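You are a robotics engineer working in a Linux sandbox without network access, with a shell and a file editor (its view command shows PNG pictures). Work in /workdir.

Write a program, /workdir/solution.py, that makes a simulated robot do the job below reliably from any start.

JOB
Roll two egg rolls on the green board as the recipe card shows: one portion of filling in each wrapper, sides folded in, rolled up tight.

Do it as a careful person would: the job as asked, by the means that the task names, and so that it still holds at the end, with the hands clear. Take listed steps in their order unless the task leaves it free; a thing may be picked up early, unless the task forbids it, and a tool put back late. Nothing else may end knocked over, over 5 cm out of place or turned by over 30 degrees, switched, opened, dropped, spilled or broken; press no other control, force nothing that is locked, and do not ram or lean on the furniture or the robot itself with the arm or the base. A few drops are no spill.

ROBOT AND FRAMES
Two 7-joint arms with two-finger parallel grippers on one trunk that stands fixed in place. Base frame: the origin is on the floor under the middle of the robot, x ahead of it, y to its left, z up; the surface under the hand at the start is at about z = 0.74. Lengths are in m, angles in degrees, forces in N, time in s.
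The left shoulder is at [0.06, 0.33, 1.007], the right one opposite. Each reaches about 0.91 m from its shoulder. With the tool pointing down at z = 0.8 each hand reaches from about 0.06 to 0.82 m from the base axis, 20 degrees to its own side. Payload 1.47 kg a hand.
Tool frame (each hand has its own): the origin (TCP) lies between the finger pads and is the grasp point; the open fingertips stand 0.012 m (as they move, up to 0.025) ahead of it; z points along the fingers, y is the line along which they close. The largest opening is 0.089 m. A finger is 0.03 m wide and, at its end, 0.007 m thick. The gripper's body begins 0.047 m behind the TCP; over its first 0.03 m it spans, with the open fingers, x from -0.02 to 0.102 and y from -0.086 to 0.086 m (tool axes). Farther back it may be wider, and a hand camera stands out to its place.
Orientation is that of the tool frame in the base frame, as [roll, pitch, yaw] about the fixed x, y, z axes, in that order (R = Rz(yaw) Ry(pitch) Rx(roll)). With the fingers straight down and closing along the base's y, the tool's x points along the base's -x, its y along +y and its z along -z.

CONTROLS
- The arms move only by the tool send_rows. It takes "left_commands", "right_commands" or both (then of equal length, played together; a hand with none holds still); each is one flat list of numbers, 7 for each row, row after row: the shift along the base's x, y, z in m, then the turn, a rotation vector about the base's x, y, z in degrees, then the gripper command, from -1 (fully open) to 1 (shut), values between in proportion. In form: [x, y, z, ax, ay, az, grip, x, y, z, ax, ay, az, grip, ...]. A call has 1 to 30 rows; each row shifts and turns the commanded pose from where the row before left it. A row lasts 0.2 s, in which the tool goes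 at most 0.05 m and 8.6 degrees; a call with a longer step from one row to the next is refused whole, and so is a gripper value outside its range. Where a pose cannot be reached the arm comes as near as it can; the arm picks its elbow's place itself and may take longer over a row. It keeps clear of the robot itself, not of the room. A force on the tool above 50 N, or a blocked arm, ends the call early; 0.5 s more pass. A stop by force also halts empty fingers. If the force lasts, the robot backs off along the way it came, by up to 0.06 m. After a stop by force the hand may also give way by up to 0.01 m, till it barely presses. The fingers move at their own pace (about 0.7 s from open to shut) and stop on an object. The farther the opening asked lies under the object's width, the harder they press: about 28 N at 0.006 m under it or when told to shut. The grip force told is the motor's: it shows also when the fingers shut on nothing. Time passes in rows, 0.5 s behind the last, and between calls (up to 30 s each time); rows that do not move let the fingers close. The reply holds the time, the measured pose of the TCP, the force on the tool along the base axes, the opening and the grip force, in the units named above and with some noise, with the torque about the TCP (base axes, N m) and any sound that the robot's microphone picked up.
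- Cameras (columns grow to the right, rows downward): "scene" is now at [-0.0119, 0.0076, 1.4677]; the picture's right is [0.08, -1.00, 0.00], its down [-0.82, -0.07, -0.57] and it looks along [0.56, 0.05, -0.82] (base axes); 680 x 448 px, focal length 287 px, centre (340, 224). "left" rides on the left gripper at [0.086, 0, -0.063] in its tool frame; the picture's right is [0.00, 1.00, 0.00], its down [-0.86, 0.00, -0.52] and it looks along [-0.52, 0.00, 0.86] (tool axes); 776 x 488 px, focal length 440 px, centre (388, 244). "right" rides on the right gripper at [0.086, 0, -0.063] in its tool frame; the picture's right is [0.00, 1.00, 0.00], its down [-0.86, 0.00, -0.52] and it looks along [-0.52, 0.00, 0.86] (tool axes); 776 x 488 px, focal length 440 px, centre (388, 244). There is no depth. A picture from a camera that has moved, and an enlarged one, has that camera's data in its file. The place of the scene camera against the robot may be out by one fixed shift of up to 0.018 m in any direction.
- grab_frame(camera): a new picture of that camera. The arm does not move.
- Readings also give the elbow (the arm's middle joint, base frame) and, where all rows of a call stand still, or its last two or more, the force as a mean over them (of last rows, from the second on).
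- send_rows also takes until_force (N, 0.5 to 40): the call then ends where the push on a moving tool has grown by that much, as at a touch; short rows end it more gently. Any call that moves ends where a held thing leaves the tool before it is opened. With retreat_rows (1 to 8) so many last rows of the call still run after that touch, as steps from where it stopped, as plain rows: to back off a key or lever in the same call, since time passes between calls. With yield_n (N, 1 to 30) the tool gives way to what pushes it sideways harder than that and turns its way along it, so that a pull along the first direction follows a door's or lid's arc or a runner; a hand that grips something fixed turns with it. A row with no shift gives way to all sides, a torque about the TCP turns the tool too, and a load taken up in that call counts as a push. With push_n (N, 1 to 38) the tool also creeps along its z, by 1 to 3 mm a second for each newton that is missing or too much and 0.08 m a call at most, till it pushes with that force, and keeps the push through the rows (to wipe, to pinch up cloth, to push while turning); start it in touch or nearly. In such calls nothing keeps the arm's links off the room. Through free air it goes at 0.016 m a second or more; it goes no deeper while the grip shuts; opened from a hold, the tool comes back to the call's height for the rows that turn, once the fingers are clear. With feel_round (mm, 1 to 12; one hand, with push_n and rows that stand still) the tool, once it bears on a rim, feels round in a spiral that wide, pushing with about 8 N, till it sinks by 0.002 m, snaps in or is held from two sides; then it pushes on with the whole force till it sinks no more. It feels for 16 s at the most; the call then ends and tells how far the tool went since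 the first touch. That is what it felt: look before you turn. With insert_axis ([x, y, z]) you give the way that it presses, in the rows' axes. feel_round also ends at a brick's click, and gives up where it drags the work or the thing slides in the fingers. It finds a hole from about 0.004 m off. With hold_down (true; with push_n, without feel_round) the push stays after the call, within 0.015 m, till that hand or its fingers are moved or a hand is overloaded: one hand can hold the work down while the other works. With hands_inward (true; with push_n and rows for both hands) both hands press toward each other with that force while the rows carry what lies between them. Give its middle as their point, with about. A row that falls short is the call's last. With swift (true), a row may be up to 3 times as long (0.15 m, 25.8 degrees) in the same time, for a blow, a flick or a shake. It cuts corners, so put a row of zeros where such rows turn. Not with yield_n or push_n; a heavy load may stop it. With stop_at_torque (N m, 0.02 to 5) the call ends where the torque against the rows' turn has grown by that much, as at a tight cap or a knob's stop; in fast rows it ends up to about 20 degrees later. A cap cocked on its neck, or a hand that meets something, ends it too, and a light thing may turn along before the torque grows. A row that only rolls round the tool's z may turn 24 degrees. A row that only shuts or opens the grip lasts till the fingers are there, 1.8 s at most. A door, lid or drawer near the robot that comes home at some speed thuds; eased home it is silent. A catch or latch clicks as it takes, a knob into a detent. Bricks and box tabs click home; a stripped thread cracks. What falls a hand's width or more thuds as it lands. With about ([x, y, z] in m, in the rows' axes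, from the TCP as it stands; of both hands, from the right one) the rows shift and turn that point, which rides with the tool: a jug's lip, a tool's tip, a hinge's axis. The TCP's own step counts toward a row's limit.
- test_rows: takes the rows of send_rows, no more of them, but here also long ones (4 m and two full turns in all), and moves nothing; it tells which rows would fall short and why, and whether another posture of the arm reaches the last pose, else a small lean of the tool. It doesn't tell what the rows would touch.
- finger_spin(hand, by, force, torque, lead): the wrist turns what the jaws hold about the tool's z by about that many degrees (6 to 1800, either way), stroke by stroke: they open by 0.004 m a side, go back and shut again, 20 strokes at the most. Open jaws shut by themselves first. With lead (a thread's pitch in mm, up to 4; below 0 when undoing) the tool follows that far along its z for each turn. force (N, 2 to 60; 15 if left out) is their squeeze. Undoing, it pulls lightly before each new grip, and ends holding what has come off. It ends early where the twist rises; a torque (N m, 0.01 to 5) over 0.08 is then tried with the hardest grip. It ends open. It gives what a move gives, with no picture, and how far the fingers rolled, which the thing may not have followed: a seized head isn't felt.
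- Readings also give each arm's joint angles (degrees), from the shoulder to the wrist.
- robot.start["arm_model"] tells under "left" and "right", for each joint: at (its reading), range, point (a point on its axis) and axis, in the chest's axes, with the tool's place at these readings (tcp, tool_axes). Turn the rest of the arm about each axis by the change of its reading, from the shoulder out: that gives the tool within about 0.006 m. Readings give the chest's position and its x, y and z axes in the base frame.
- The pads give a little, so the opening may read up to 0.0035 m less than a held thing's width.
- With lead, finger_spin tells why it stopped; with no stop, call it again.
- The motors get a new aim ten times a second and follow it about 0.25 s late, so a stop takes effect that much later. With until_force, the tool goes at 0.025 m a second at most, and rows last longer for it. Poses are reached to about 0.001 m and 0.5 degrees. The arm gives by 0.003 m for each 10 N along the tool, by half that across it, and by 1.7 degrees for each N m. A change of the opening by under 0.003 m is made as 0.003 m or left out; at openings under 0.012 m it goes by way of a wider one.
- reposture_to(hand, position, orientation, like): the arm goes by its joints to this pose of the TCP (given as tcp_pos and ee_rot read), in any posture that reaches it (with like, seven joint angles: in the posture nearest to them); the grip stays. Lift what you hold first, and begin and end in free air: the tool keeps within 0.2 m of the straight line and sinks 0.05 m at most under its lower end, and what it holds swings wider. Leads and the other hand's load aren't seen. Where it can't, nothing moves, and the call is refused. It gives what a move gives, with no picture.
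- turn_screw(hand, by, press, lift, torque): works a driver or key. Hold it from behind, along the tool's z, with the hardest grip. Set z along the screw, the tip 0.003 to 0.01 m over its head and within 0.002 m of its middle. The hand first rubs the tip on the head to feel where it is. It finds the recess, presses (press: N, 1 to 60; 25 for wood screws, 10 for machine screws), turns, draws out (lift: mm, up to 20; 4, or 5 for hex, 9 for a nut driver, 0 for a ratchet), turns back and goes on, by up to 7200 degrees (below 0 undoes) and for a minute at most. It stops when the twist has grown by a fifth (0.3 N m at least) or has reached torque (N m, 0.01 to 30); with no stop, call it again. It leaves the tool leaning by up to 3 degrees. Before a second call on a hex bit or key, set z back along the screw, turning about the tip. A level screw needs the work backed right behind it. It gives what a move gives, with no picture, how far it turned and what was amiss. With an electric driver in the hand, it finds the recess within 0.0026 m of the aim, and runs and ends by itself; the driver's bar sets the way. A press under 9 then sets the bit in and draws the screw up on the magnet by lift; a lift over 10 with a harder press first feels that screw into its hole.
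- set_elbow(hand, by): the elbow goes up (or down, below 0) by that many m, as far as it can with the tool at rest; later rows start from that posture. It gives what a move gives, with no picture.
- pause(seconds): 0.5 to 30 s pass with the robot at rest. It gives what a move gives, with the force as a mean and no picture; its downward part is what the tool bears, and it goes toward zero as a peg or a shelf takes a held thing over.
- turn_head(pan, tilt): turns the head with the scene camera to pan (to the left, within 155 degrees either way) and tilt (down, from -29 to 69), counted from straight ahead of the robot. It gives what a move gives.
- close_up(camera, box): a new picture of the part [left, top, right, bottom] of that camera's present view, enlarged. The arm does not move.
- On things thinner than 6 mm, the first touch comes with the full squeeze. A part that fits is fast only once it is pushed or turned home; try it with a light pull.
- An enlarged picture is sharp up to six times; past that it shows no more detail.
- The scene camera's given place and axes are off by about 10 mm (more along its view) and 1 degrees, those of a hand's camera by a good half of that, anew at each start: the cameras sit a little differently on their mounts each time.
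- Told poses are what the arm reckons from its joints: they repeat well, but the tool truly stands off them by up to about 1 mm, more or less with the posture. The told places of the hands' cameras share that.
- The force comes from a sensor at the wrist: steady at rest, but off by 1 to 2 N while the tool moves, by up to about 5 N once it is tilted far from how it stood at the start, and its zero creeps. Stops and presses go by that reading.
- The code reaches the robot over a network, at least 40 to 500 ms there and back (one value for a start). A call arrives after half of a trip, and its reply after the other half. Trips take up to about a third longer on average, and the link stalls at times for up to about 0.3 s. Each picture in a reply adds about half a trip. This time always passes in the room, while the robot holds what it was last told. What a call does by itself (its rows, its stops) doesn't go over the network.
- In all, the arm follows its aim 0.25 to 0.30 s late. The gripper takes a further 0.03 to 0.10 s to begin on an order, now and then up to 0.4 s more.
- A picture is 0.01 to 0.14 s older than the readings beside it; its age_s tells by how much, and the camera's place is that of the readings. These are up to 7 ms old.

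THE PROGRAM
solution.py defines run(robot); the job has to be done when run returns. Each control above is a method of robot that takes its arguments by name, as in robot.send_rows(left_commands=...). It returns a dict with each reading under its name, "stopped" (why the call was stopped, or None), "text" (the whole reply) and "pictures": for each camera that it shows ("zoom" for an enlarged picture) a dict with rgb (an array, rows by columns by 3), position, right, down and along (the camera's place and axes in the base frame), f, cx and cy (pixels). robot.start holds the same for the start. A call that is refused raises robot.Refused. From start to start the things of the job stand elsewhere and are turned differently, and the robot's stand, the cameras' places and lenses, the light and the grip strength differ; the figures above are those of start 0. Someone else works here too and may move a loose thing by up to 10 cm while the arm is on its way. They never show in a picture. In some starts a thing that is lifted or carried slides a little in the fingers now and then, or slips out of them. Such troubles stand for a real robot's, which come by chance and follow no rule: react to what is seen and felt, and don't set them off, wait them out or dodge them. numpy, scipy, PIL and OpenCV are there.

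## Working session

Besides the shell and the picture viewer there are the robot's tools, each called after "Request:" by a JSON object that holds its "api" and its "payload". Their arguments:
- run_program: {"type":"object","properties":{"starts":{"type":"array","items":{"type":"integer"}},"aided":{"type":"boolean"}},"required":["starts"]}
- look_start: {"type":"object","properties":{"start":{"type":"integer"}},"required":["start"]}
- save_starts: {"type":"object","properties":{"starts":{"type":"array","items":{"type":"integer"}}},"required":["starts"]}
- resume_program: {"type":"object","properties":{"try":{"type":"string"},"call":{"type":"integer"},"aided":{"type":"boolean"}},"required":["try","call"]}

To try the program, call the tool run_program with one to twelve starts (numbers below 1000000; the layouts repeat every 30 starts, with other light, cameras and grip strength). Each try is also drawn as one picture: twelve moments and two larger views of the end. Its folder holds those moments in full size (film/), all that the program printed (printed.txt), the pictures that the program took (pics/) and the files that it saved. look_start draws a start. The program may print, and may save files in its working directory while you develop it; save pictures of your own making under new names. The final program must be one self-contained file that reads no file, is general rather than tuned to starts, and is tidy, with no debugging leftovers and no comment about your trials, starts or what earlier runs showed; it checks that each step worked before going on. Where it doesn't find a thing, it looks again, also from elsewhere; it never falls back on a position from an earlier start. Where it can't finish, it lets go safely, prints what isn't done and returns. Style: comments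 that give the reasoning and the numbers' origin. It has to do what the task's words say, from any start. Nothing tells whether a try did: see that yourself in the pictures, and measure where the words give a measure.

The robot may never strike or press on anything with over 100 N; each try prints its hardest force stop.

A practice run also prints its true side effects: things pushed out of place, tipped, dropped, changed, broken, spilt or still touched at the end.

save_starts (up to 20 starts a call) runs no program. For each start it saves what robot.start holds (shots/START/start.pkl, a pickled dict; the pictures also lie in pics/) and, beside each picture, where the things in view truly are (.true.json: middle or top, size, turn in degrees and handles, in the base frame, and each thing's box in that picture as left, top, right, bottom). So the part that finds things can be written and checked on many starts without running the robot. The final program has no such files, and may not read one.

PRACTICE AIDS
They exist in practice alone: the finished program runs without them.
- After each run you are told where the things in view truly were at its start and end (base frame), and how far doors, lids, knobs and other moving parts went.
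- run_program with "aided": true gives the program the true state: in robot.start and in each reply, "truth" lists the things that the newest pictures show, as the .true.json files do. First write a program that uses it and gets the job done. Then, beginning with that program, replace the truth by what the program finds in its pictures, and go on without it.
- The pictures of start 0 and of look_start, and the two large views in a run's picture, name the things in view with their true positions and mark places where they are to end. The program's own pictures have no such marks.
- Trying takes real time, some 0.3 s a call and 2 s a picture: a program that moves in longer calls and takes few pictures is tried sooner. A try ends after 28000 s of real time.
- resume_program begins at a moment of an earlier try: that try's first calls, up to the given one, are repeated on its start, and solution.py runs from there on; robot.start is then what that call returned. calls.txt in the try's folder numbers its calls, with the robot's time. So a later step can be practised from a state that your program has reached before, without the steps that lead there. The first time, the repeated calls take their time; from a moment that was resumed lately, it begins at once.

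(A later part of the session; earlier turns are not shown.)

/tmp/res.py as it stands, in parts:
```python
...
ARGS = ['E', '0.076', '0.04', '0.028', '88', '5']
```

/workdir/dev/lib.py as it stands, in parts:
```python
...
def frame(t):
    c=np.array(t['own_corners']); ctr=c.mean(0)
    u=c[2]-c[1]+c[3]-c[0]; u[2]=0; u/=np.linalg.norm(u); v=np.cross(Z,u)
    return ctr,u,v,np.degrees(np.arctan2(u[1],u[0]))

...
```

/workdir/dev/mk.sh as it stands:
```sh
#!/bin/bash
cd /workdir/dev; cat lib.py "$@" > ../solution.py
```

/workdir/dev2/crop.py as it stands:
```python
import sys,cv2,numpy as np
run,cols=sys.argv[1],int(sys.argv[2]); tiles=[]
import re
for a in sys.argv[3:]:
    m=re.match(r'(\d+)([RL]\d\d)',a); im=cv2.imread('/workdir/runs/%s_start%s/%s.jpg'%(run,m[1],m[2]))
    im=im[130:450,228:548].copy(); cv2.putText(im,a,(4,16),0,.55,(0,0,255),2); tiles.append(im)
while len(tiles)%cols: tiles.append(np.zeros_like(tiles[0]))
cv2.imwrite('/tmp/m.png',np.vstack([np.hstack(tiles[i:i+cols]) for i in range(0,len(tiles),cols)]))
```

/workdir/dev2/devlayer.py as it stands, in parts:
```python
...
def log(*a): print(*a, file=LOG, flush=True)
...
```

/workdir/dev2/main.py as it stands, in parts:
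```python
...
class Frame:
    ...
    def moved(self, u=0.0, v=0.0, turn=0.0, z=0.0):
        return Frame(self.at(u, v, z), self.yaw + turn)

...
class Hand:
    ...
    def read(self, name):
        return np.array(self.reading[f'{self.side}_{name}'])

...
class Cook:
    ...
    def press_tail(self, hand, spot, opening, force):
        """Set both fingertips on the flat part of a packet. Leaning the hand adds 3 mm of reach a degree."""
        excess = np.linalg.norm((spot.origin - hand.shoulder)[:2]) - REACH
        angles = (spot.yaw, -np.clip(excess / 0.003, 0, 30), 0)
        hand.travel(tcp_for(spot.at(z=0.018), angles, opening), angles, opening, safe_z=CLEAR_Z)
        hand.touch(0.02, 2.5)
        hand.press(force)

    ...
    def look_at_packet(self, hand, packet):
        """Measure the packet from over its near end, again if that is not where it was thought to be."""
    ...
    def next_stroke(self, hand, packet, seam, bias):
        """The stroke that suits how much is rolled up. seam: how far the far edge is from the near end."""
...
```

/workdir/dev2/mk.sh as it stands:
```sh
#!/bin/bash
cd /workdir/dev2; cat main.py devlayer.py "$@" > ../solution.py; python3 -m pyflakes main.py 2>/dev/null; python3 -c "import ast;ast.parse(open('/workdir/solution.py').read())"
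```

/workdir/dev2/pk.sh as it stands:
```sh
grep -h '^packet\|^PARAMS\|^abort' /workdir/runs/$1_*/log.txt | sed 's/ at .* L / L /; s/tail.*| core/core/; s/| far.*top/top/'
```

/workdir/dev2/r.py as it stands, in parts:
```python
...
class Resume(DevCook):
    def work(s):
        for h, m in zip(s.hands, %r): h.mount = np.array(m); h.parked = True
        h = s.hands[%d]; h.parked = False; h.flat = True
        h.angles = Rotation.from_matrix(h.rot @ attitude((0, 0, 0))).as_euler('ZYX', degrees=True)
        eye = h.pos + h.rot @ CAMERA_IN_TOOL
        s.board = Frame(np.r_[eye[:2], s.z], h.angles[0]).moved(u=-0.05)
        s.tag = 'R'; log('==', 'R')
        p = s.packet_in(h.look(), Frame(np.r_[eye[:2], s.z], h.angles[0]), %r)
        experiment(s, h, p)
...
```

```bash
cd /workdir/dev2; cat > an2.py <<'EOF'
import sys,re,glob
for d in sorted(glob.glob('/workdir/runs/%s_*'%sys.argv[1]),key=lambda x:int(x.split('start')[1])):
    if len(sys.argv)>2 and d.split('start')[1] not in sys.argv[2:]: continue
    for l in open(d+'/log.txt'):
        if l.startswith('abort'): print(' AB'+l.split('done=')[1].split()[0]+('s' if 'True' in l else ''),end='')
        if l.startswith('mishap'): print(' MISHAP',end='')
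        if l.startswith('lane'): print(' lane-'+l.split()[2][0],end='')
        if l.startswith('=='): print('\n'+d.split('start')[-1]+l.strip()[3:],end=' ')
        if l.startswith('PARAMS'): print(re.sub(r"[':,{}]",'',l[7:]).strip(),end='')
        if l.startswith('packet') and not re.search(r' [RL]0[12] ',l):
            m=re.search(r'(\w\d\d) at .* L (\S+) W (\S+)',l); k=re.search(r'pink .* n(\d+)',l)
            print(' %d/%d'%(round(float(m[2])*1000),round(float(m[3])*1000))+('p%d'%(int(k[1])//100) if k else ''),end='')
    t=open(d+'/printed.txt').read().strip()
    if t: print('  !!',t[-300:],end='')
print()
EOF
python3 an2.py 074; grep -v '^   \.' /workdir/runs/074_start159/log.txt | sed -n '/== R/,/== L/p' | grep -v '^free\|^seam' | cut -c1-130 | head -70
```

```text
151R  lane-l 156/124 94/126 52/133
151L  lane-l 155/126 96/132 50/132 48/134
153R  lane-l 165/120p4 104/118 56/127
153L  lane-l 168/118p6 114/120 lane-l 115/120 AB4s 116/119 lane-l 115/119 81/120 lane-l 81/120 54/126 53/128
154R  lane-l 163/126p6 98/126 53/135 51/132
154L  lane-l 163/122p5 99/121 57/126 52/132
155R  lane-l 163/123 100/122 54/126
155L  lane-l 161/112 101/117 54/119 52/127
157R  lane-l 169/124p10 111/124 51/133 46/132 47/132 48/132
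157L  lane-r 163/122 99/121 54/126 49/132
158R  lane-l 163/124 97/126 48/130
158L  lane-r 162/123 99/122 52/127 46/131
159R  lane-r 164/124p9 116/123 lane-l 118/124 AB4s 124/124 lane-r 124/124 AB0 126/124 AB0 MISHAP 126/127 AB0 126/126 AB0 MISHAP 127/126 AB0 127/127 AB0 127/127 AB0 127/127 AB0 127/127 AB4s 122/126
159L  lane-r 163/124 100/118 52/122  !! Not done: the right roll: the roll would not close
160R  lane-l 165/116 lane-l 164/116p5 97/122 53/120
160L  lane-r 169/122p6 lane-r 168/124p10 111/120 AB12s 89/123 53/122 50/120
161R  lane-l 164/124 106/118 52/126 52/124
161L  lane-r 161/128 103/127 AB12s 53/142 48/138 53/124
162R  lane-l 157/122 lane-l 156/126 AB24s 146/122 lane-l 145/122 89/130 56/128
162L  lane-r 158/123 98/130 54/130 54/128
163R  lane-l 163/122 99/122 55/127
163L  lane-l 155/120 94/126 54/130 53/128
164R  lane-l 166/116 100/120 55/122
164L  lane-r 171/123p10 108/124 52/126 49/124 50/124 53/122
== R
sheet #45 miss 0.0005 z 0.7520
filling #51 
grip #55 w 0.0267 g 0.9
sheet #62 miss 0.0005 z 0.7520
placed #62  off [0.0018, 0.0025] skew 0.9
pinch #67 w 0.0028 g 23.2
pinch #77 w 0.0028 g 28.1
packet #82 R01 at [-0.099, -0.121] yaw -8.4 L 0.206 W 0.105 tail -0.001 pink [0.008, 0.032] n947
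lane #93 right near [-0.135, -0.17] turn 0 strain 0.000
packet #104 R02 at [-0.132, -0.168] yaw -9.5 L 0.211 W 0.104 tail -0.000 pink [0.014, 0.038] n1407
stroke #109 tcp -0.018 z 0.0247 F -1.7 -2.2 11.0 contact -0.005 (0.014) side -0.008
stroke #110 tcp 0.022 z 0.0255 F -2.1 -0.7 12.4 contact 0.018 (-0.004) side -0.006
stroke #111 tcp 0.063 z 0.0216 F 0.7 -0.1 10.9 contact 0.043 (-0.020) side 0.002
stroke #112 tcp 0.100 z 0.0137 F -3.5 -1.1 12.1 contact 0.054 (-0.046) side -0.003
packet #116 R03 at [-0.082, -0.171] yaw -12.4 L 0.164 W 0.124 tail 0.007 pink [0.04, 0.049] n929
stroke #121 tcp -0.015 z 0.0286 F -0.6 -1.9 11.2 contact 0.003 (0.018) side 0.007
stroke #122 tcp 0.024 z 0.0282 F -0.2 -0.1 11.8 contact 0.019 (-0.005) side -0.003
stroke #123 tcp 0.064 z 0.0202 F 0.7 -0.6 8.5 contact 0.050 (-0.014) side -0.002
stroke #124 tcp 0.099 z 0.0179 F -5.9 -1.5 16.3 contact 0.051 (-0.048) side -0.013
stroke #125 tcp 0.118 z 0.0180 F -5.2 -0.1 12.7 contact 0.071 (-0.047) side -0.012
packet #129 R04 at [-0.012, -0.175] yaw -12.4 L 0.116 W 0.123 tail 0.005
lane #129 left near [-0.036, -0.18] turn 0 strain 0.000
packet #141 R05 at [-0.034, -0.177] yaw -9.9 L 0.118 W 0.124 tail 0.005
stroke #146 tcp -0.019 z 0.0261 F -2.9 1.0 6.5 contact -0.001 (0.018) side -0.021
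stroke #147 tcp 0.021 z 0.0197 F -3.1 -0.3 6.3 contact -0.042 (-0.062) side 0.001
abort #147 done=4 sliding=True
stroke #147 tcp 0.021 z 0.0197 F -3.1 -0.3 6.3 contact -0.042 (-0.062) side 0.001
packet #150 R06 at [0.002, -0.181] yaw -7.8 L 0.124 W 0.124 tail 0.004
lane #150 right near [-0.044, -0.18] turn 0 strain 0.000
packet #162 R07 at [-0.041, -0.182] yaw -8.0 L 0.124 W 0.124 tail 0.006
stroke #167 tcp -0.019 z 0.0198 F -1.3 -2.0 10.1 contact -0.097 (-0.079) side -0.023
abort #167 done=0 sliding=False
stroke #167 tcp -0.019 z 0.0198 F -1.3 -2.0 10.1 contact -0.097 (-0.079) side -0.023
packet #171 R08 at [-0.042, -0.182] yaw -8.0 L 0.126 W 0.124 tail 0.006
stroke #176 tcp -0.019 z 0.0199 F -1.2 -1.3 9.0 contact -0.088 (-0.069) side -0.002
abort #176 done=0 sliding=False
stroke #176 tcp -0.019 z 0.0199 F -1.2 -1.3 9.0 contact -0.088 (-0.069) side -0.002
mishap #177 
packet #179 R09 at [-0.043, -0.183] yaw -8.0 L 0.126 W 0.127 tail 0.006
stroke #184 tcp -0.018 z 0.0196 F 0.3 -2.1 11.9 contact -0.095 (-0.077) side -0.018
abort #184 done=0 sliding=False
stroke #184 tcp -0.018 z 0.0196 F 0.3 -2.1 11.9 contact -0.095 (-0.077) side -0.018
packet #188 R10 at [-0.043, -0.182] yaw -8.0 L 0.126 W 0.126 tail 0.006
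stroke #193 tcp -0.018 z 0.0196 F -0.3 -2.5 12.3 contact -0.100 (-0.082) side -0.023
abort #193 done=0 sliding=False
stroke #193 tcp -0.018 z 0.0196 F -0.3 -2.5 12.3 contact -0.100 (-0.082) side -0.023
mishap #194 
packet #196 R11 at [-0.043, -0.183] yaw -7.0 L 0.127 W 0.126 tail 0.006
stroke #201 tcp -0.018 z 0.0195 F -0.8 -3.3 12.9 contact -0.098 (-0.080) side -0.016
abort #201 done=0 sliding=False
stroke #201 tcp -0.018 z 0.0195 F -0.8 -3.3 12.9 contact -0.098 (-0.080) side -0.016
packet #205 R12 at [-0.044, -0.183] yaw -7.0 L 0.127 W 0.127 tail 0.006
stroke #210 tcp -0.018 z 0.0189 F 0.1 -2.3 11.9 contact -0.096 (-0.078) side -0.009
abort #210 done=0 sliding=False
stroke #210 tcp -0.018 z 0.0189 F 0.1 -2.3 11.9 contact -0.096 (-0.078) side -0.009
packet #214 R13 at [-0.044, -0.183] yaw -7.0 L 0.127 W 0.127 tail 0.006
stroke #219 tcp -0.018 z 0.0191 F -0.6 -3.8 13.0 contact -0.100 (-0.082) side -0.007
abort #219 done=0 sliding=False
stroke #219 tcp -0.018 z 0.0191 F -0.6 -3.8 13.0 contact -0.100 (-0.082) side -0.007
packet #223 R14 at [-0.044, -0.183] yaw -7.9 L 0.127 W 0.127 tail 0.007
stroke #228 tcp -0.018 z 0.0199 F -0.9 -3.5 11.5 contact -0.102 (-0.084) side -0.020
abort #228 done=0 sliding=False
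stroke #228 tcp -0.018 z 0.0199 F -0.9 -3.5 11.5 contact -0.102 (-0.084) side -0.020
packet #232 R15 at [-0.044, -0.182] yaw -7.9 L 0.127 W 0.127 tail 0.006
stroke #237 tcp -0.018 z 0.0201 F -2.2 -3.1 13.6 contact -0.106 (-0.088) side -0.023
stroke #238 tcp 0.018 z 0.0168 F -4.9 0.1 10.7 contact -0.069 (-0.087) side -0.014
abort #238 done=4 sliding=True
stroke #238 tcp 0.018 z 0.0168 F -4.9 0.1 10.7 contact -0.069 (-0.087) side -0.014
packet #242 R16 at [-0.013, -0.18] yaw -5.9 L 0.122 W 0.126 tail 0.009
```

```bash
cd /workdir/dev2; ls /workdir/runs/074_start159/R*.jpg | wc -l; python3 crop.py 074 5 159R02 159R03 159R04 159R05 159R06 159R07 159R08 159R09 159R10 159R11 159R12 159R13 159R14 159R15 159R16
```

```text
16
```

View /tmp/m.png

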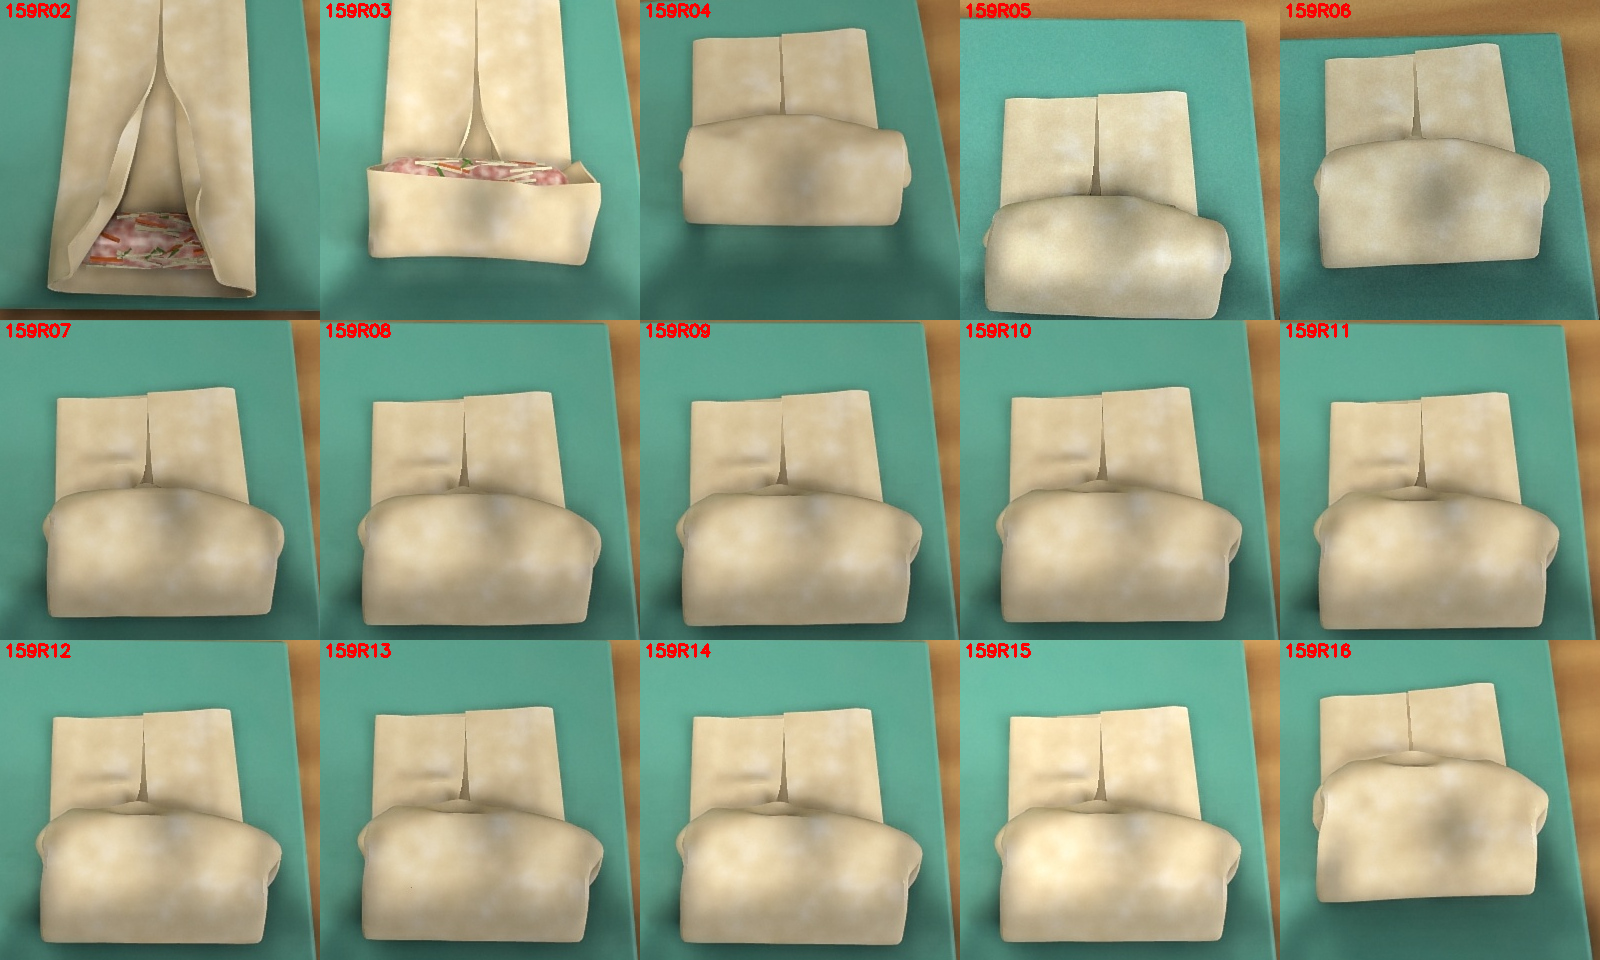

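```bash
cd /workdir/dev2; python3 crop.py 074 6 151R02 151L02 154R02 157R02 161L02 162R02 151R03 151L03 154R03 157R03 161L03 162R03 151R04 151L04 154R04 157R04 161L04 162R05; python3 -c "
import cv2;i=cv2.imread('/tmp/m.png');cv2.imwrite('/tmp/m.png',cv2.resize(i,None,fx=.8,fy=.8,interpolation=cv2.INTER_AREA))"; sed -n '/== R/,/packet.*R03/p' /workdir/runs/074_start159/log.txt | sed -n '18,200p' | cut -c1-150; grep -n 'passed' /workdir/runs/074_start159/log.txt | cut -c1-170
```

```text
   .61 t=141.8 l n=14 - p=[0.4739, 0.0991, 0.9693] F=[0.2, 0.4, -0.3] w=0.0888 g=0.0  
sheet #62 miss 0.0005 z 0.7520
placed #62  off [0.0018, 0.0025] skew 0.9
   .63 t=144.6 l n=10 - p=[0.427, 0.003, 0.784] F=[-0.1, 0.1, -0.3] w=0.034 g=0.0  
   .64 t=146.2 l n=7 U p=[0.4266, 0.0027, 0.778] F=[0.4, 0.1, 0.0] w=0.034 g=0.3 stopped in row 5 (left hand): the force on the tool changed  
   .65 t=147.2 l n=2 P p=[0.4268, 0.0024, 0.7778] F=[-1.6, 2.1, 6.0] w=0.0344 g=0.9  
   .66 t=148.6 l n=4 P p=[0.4289, 0.0133, 0.7788] F=[-0.3, -1.5, 3.3] w=0.0071 g=0.2  
   .67 t=149.6 l n=1 P p=[0.4291, 0.0142, 0.7784] F=[0.1, 0.1, 5.0] w=0.0028 g=23.2  
pinch #67 w 0.0028 g 23.2
   .68 t=152.2 l n=10 - p=[0.44, 0.0958, 0.7951] F=[0.0, 0.0, 0.3] w=0.0028 g=23.3  
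   .69 t=153.4 l n=2 - p=[0.44, 0.0959, 0.7952] F=[0.0, 0.3, 0.2] w=0.016 g=0.0  
   .70 t=154.6 l n=3 - p=[0.4414, 0.1111, 0.8317] F=[-0.1, 0.2, -0.2] w=0.016 g=0.2  
   .71 t=157.0 l n=9 - p=[0.4737, 0.0991, 0.9693] F=[0.0, -0.1, -0.1] w=0.0888 g=0.0  
   .73 t=159.7 l n=10 - p=[0.4547, 0.2094, 0.7841] F=[0.1, 0.5, -0.1] w=0.0336 g=0.0  
   .74 t=161.4 l n=7 U p=[0.4549, 0.2097, 0.7781] F=[-0.1, 0.2, 0.6] w=0.0336 g=0.0 stopped in row 6 (left hand): the force on the tool changed  
   .75 t=162.4 l n=2 P p=[0.4551, 0.2094, 0.7777] F=[-2.1, 0.8, 6.0] w=0.0336 g=1.0  
   .76 t=164.3 l n=4 P p=[0.4535, 0.1972, 0.7786] F=[-0.2, 1.5, 3.0] w=0.0064 g=0.1  
   .77 t=165.5 l n=1 P p=[0.4534, 0.1964, 0.7784] F=[-1.1, 0.9, 6.0] w=0.0028 g=28.1  
pinch #77 w 0.0028 g 28.1
   .78 t=168.2 l n=10 - p=[0.4412, 0.1173, 0.7956] F=[-0.1, 0.6, -0.7] w=0.0028 g=27.9  
   .79 t=169.4 l n=2 - p=[0.4413, 0.1173, 0.7956] F=[0.2, 0.3, -0.6] w=0.016 g=0.1  
   .80 t=170.7 l n=3 - p=[0.4389, 0.1018, 0.833] F=[0.3, 0.3, -0.8] w=0.016 g=0.1  
   .81 t=173.1 l n=9 - p=[0.4727, 0.1021, 0.9697] F=[-0.1, 0.0, -0.2] w=0.0888 g=0.0  
packet #82 R01 at [-0.099, -0.121] yaw -8.4 L 0.206 W 0.105 tail -0.001 pink [0.008, 0.032] n947
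   .83 t=175.4 l n=8 - p=[0.5564, 0.0909, 0.7832] F=[-0.2, 0.1, -0.1] w=0.086 g=0.1  
   .84 t=178.1 l n=11 U p=[0.5564, 0.0897, 0.7707] F=[-0.2, 0.6, 2.4] w=0.0827 g=1.5 stopped in row 10 (left hand): the force on the tool changed 
   .85 t=179.3 l n=3 P p=[0.5564, 0.0897, 0.7702] F=[-2.6, 0.9, 8.8] w=0.0836 g=4.2  
   .86 t=180.3 l n=10 - p=[0.5555, 0.0907, 0.8216] F=[0.2, 0.4, -0.3] w=0.0853 g=0.1 stopped in row 3 (left hand): the held thing left the tool;  
   .87 t=182.5 l n=8 - p=[0.5145, 0.0966, 0.7833] F=[-0.1, -0.2, -0.2] w=0.0853 g=0.1  
   .88 t=185.1 l n=11 U p=[0.5149, 0.0969, 0.77] F=[-0.3, 0.5, 0.9] w=0.0855 g=0.4 stopped in row 10 (left hand): the force on the tool changed 
   .89 t=186.3 l n=3 P p=[0.5152, 0.0962, 0.7687] F=[-3.1, 1.9, 8.4] w=0.0868 g=4.1  
   .90 t=187.5 l n=10 - p=[0.5151, 0.0973, 0.8224] F=[0.1, -0.1, -0.2] w=0.086 g=0.3 stopped in row 3 (left hand): the held thing left the tool;  
   .91 t=189.7 l n=8 - p=[0.4722, 0.1032, 0.7837] F=[-0.2, 0.2, -0.3] w=0.086 g=0.0  
   .92 t=192.2 l n=11 U p=[0.4727, 0.1031, 0.7699] F=[-0.6, 0.7, 1.3] w=0.086 g=0.0 stopped in row 10 (left hand): the force on the tool changed 
   .93 t=194.0 l n=3 P p=[0.4727, 0.1029, 0.769] F=[-2.6, 1.3, 8.9] w=0.0864 g=3.8  
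lane #93 right near [-0.135, -0.17] turn 0 strain 0.000
   .94 t=195.3 l n=2 - p=[0.4726, 0.104, 0.7845] F=[0.1, 0.4, -0.5] w=0.0713 g=0.1 stopped in row 2 (left hand): the held thing left the tool;  
   .95 t=196.1 l n=1 - p=[0.4723, 0.1042, 0.7887] F=[0.0, 0.5, -0.3] w=0.0713 g=0.0  
   .96 t=198.5 l n=11 U p=[0.473, 0.104, 0.775] F=[-0.2, 0.4, 0.8] w=0.0685 g=0.7 stopped in row 10 (left hand): the force on the tool changed 
   .97 t=199.7 l n=3 P p=[0.473, 0.1039, 0.7746] F=[-0.7, 1.4, 4.2] w=0.0685 g=1.3  
   .98 t=202.3 l n=10 P p=[0.4397, 0.06, 0.7748] F=[1.4, 1.3, 2.5] w=0.0685 g=0.9  
   .99 t=203.7 l n=4 - p=[0.439, 0.0602, 0.8028] F=[0.1, 0.5, -0.2] w=0.0713 g=0.0  
   .100 t=208.3 l n=20 - p=[0.2704, 0.5292, 1.0214] F=[0.4, 0.2, -0.1] w=0.0888 g=0.1  
   .101 t=212.1 r n=16 - p=[0.3505, 0.0006, 0.9505] F=[0.0, -0.1, -0.1] w=0.0888 g=0.0  
   .103 t=216.6 r n=6 - p=[0.3483, 0.0715, 0.8959] F=[0.5, 0.0, 0.1] w=0.0888 g=0.1  
packet #104 R02 at [-0.132, -0.168] yaw -9.5 L 0.211 W 0.104 tail -0.000 pink [0.014, 0.038] n1407
   .105 t=218.8 r n=7 - p=[0.3588, 0.073, 0.8369] F=[0.6, 0.4, 0.1] w=0.0888 g=0.2  
   .106 t=219.9 r n=3 - p=[0.3589, 0.0729, 0.837] F=[0.6, 0.4, 0.0] w=0.0888 g=0.2  
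free #106 right q [80.0, 34.0, 2.0, 122.0, -86.0, 84.0, 156.0] E [0.1, -0.13, 1.22]
   .107 t=221.7 r n=6 - p=[0.3507, 0.0739, 0.8051] F=[0.7, 0.2, 0.1] w=0.0648 g=0.0  
   .108 t=223.8 r n=10 U p=[0.3513, 0.0745, 0.7948] F=[0.1, 0.4, 1.7] w=0.0648 g=0.4 stopped in row 8 (right hand): the force on the tool changed 
   .109 t=224.8 r n=2 P p=[0.3516, 0.0747, 0.7941] F=[-1.4, -1.5, 11.0] w=0.0652 g=0.6  
stroke #109 tcp -0.018 z 0.0247 F -1.7 -2.2 11.0 contact -0.005 (0.014) side -0.008
   .110 t=227.4 r n=10 P p=[0.3913, 0.0684, 0.7957] F=[-1.6, 0.1, 12.4] w=0.0648 g=0.0  
stroke #110 tcp 0.022 z 0.0255 F -2.1 -0.7 12.4 contact 0.018 (-0.004) side -0.006
   .111 t=230.0 r n=10 P p=[0.4318, 0.0614, 0.7925] F=[1.3, 0.2, 10.9] w=0.0652 g=0.4  
stroke #111 tcp 0.063 z 0.0216 F 0.7 -0.1 10.9 contact 0.043 (-0.020) side 0.002
   .112 t=232.6 r n=10 P p=[0.468, 0.0561, 0.7854] F=[-3.0, -0.1, 12.1] w=0.0648 g=0.2  
stroke #112 tcp 0.100 z 0.0137 F -3.5 -1.1 12.1 contact 0.054 (-0.046) side -0.003
   .113 t=235.0 r n=9 - p=[0.4692, 0.0532, 0.7959] F=[0.7, 0.3, -0.2] w=0.0648 g=0.0  
   .114 t=236.4 r n=4 - p=[0.4682, 0.056, 0.8017] F=[0.7, 0.3, -0.3] w=0.0648 g=0.2  
   .115 t=238.8 r n=9 - p=[0.3813, 0.0685, 0.8956] F=[0.7, 0.3, -0.1] w=0.0888 g=0.1  
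packet #116 R03 at [-0.082, -0.171] yaw -12.4 L 0.164 W 0.124 tail 0.007 pink [0.04, 0.049] n929
205:   .177 t=357.6 r n=9 - p=[0.4441, 0.0469, 0.7906] F=[0.4, 1.0, 0.8] w=0.0648 g=0.3 stopped in row 2 (right hand): the force on the tool passed  
233:   .194 t=385.9 r n=9 - p=[0.4435, 0.0473, 0.7892] F=[0.9, 1.1, 0.7] w=0.0652 g=0.1 stopped in row 2 (right hand): the force on the tool passed  
```

View /tmp/m.png

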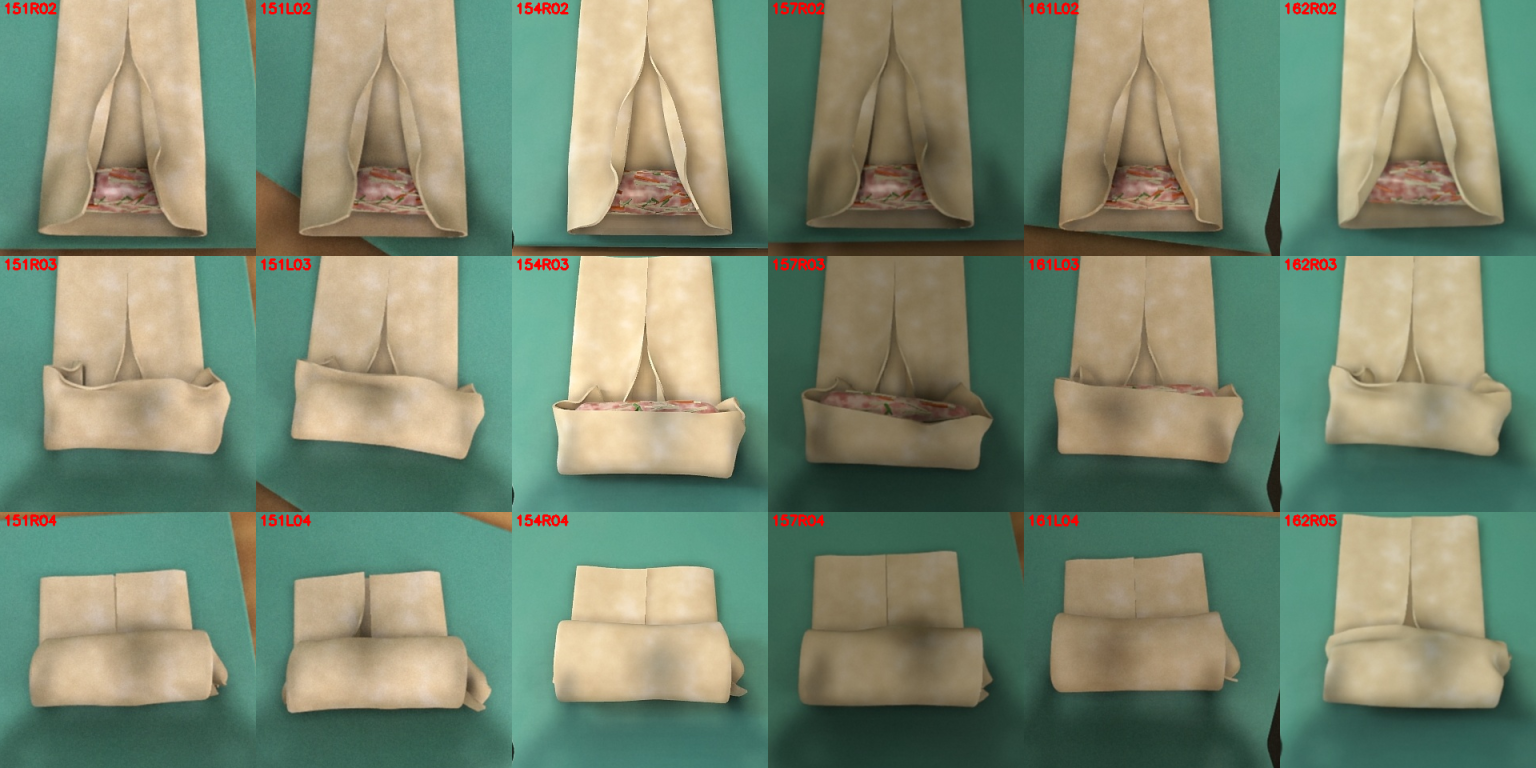

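```bash
cd /workdir/dev2; sed -i 's/h\.flat = True/h.level = True/; s/s\.z\b/BOARD_Z/g' r.py; cat > e3.py <<'EOF'
def roll3(s, h, p, n=3):
    for k in range(n):
        s.next_stroke(h, p, p.length, 0)
        p.frame, p.length = p.frame.moved(u=0.03), p.length - 0.03
        p = s.look_at_packet(h, p)
def experiment(s, h, p):
    s.watch = False
    for a in ARGS:
        k, *v = a.split(','); v = list(map(float, v)); log('PARAMS', a)
        if k == 'P':
            s.press_tail(h, p.frame.moved(v[0] - 0.004), v[1], v[2]); p = s.look_at_packet(h, p)
        if k == 'R': roll3(s, h, p, int(v[0]))
EOF
python3 r.py 074 159 R02 e3.py P,0.075,0.085,8 P,0.06,0.085,8 R,3
```

```text
try 074_start159 call 104
```

Request:
{"api": "resume_program", "payload": {"try": "074_start159", "call": 104, "aided": true}}

```text
start 159: the program ran to its end; ended at 329 s after 62 calls; force stops 0; side effects: none; picture: runs/075_start159/film.png
truly, at the start (base frame, m): square wrapper middle [0.516, 0.345, 0.753], its own corners [[0.425, 0.467, 0.753], [0.394, 0.255, 0.753], [0.607, 0.223, 0.753], [0.638, 0.436, 0.753]], 100% lying open; square wrapper middle [0.48, 0.098, 0.753], its own corners [[0.389, 0.22, 0.753], [0.358, 0.007, 0.753], [0.57, -0.024, 0.753], [0.602, 0.189, 0.753]], 100% lying open; pork filling portion middle [0.513, -0.214, 0.756], turned -110.0 degrees; pork filling portion middle [0.579, -0.238, 0.756], turned -110.0 degrees; square filling dish middle [0.546, -0.226, 0.746], turned -110.0 degrees; green rolling board middle [0.498, 0.222, 0.746], turned -98.0 degrees; mini egg roll middle [0.44, -0.46, 0.757], turned 0.0 degrees; mini egg roll middle [0.56, -0.46, 0.757], turned 0.0 degrees
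truly, at the end (base frame, m): square wrapper middle [0.516, 0.345, 0.753], its own corners [[0.425, 0.467, 0.753], [0.394, 0.255, 0.753], [0.607, 0.223, 0.753], [0.638, 0.436, 0.753]], 100% lying open; square wrapper middle [0.52, 0.043, 0.764], its own corners [[0.467, 0.102, 0.782], [0.48, -0.012, 0.8], [0.603, 0.052, 0.755], [0.593, 0.068, 0.756]], 38% lying open; pork filling portion middle [0.436, 0.355, 0.765], turned -99.0 degrees; pork filling portion middle [0.593, 0.036, 0.767], turned -101.0 degrees; mini egg roll middle [0.44, -0.512, 0.757], turned 0.0 degrees; mini egg roll middle [0.44, -0.564, 0.757], turned 0.0 degrees; mini egg roll middle [0.44, -0.46, 0.757], turned 0.0 degrees; mini egg roll middle [0.44, -0.616, 0.757], turned 0.0 degrees; small baking sheet middle [0.5, -0.538, 0.745], turned -90.0 degrees; mini egg roll middle [0.56, -0.512, 0.757], turned 0.0 degrees; mini egg roll middle [0.56, -0.564, 0.757], turned 0.0 degrees; mini egg roll middle [0.56, -0.46, 0.757], turned 0.0 degrees; mini egg roll middle [0.56, -0.616, 0.757], turned 0.0 degrees
```

```bash
cd /workdir/dev2; cat > row.sh <<'EOF'
./pk.sh $1; d=$(ls -d /workdir/runs/$1_*); python3 - $d <<'PY'
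import sys,glob,cv2,numpy as np
t=[cv2.resize(cv2.imread(f)[160:450,243:533],(240,240),interpolation=cv2.INTER_AREA) for f in sorted(glob.glob(sys.argv[1]+'/[RL][0-9][0-9].jpg'))]
while len(t)>7 and len(t)%7: t.append(t[0]*0)
cv2.imwrite('/tmp/m.png',np.vstack([np.hstack(t[i:i+7]) for i in range(0,len(t),7)]))
PY
EOF
chmod +x row.sh; ./row.sh 075
```

```text
packet #1 R01 L 0.211 W 0.104 core [0.026, 0.0] skew -1 tilt 0 top 0.058 open 0.52 ears [[-0.006, 0.034, 0.058], [-0.009, -0.025, 0.056]]
PARAMS P,0.075,0.085,8
packet #11 R02 L 0.211 W 0.104 core [0.026, 0.0] skew -1 tilt 1 top 0.060 open 0.52 ears [[-0.003, 0.036, 0.06], [-0.003, -0.03, 0.058]]
PARAMS P,0.06,0.085,8
packet #21 R03 L 0.212 W 0.119 core [0.026, 0.001] skew 1 tilt 1 top 0.058 open 0.52 ears [[0.007, 0.049, 0.058], [0.014, -0.051, 0.055]]
PARAMS R,3
packet #33 R04 L 0.181 W 0.143 core [0.052, 0.01] skew 6 tilt 119 top 0.039 open 0.46 ears [[-0.026, 0.059, 0.02], [-0.007, -0.065, 0.038]]
packet #45 R05 L 0.178 W 0.142 tail 0.021 pink [0.113, 0.145] n2666 top 0.043 open 0.44
packet #47 R06 L 0.180 W 0.143 tail 0.007 pink [0.118, 0.144] n2748 top 0.043 open 0.44
abort #55 done=24 sliding=True
packet #59 R07 L 0.163 W 0.136 tail -0.008 pink [0.117, 0.162] n1811 top 0.048 open 0.38
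```

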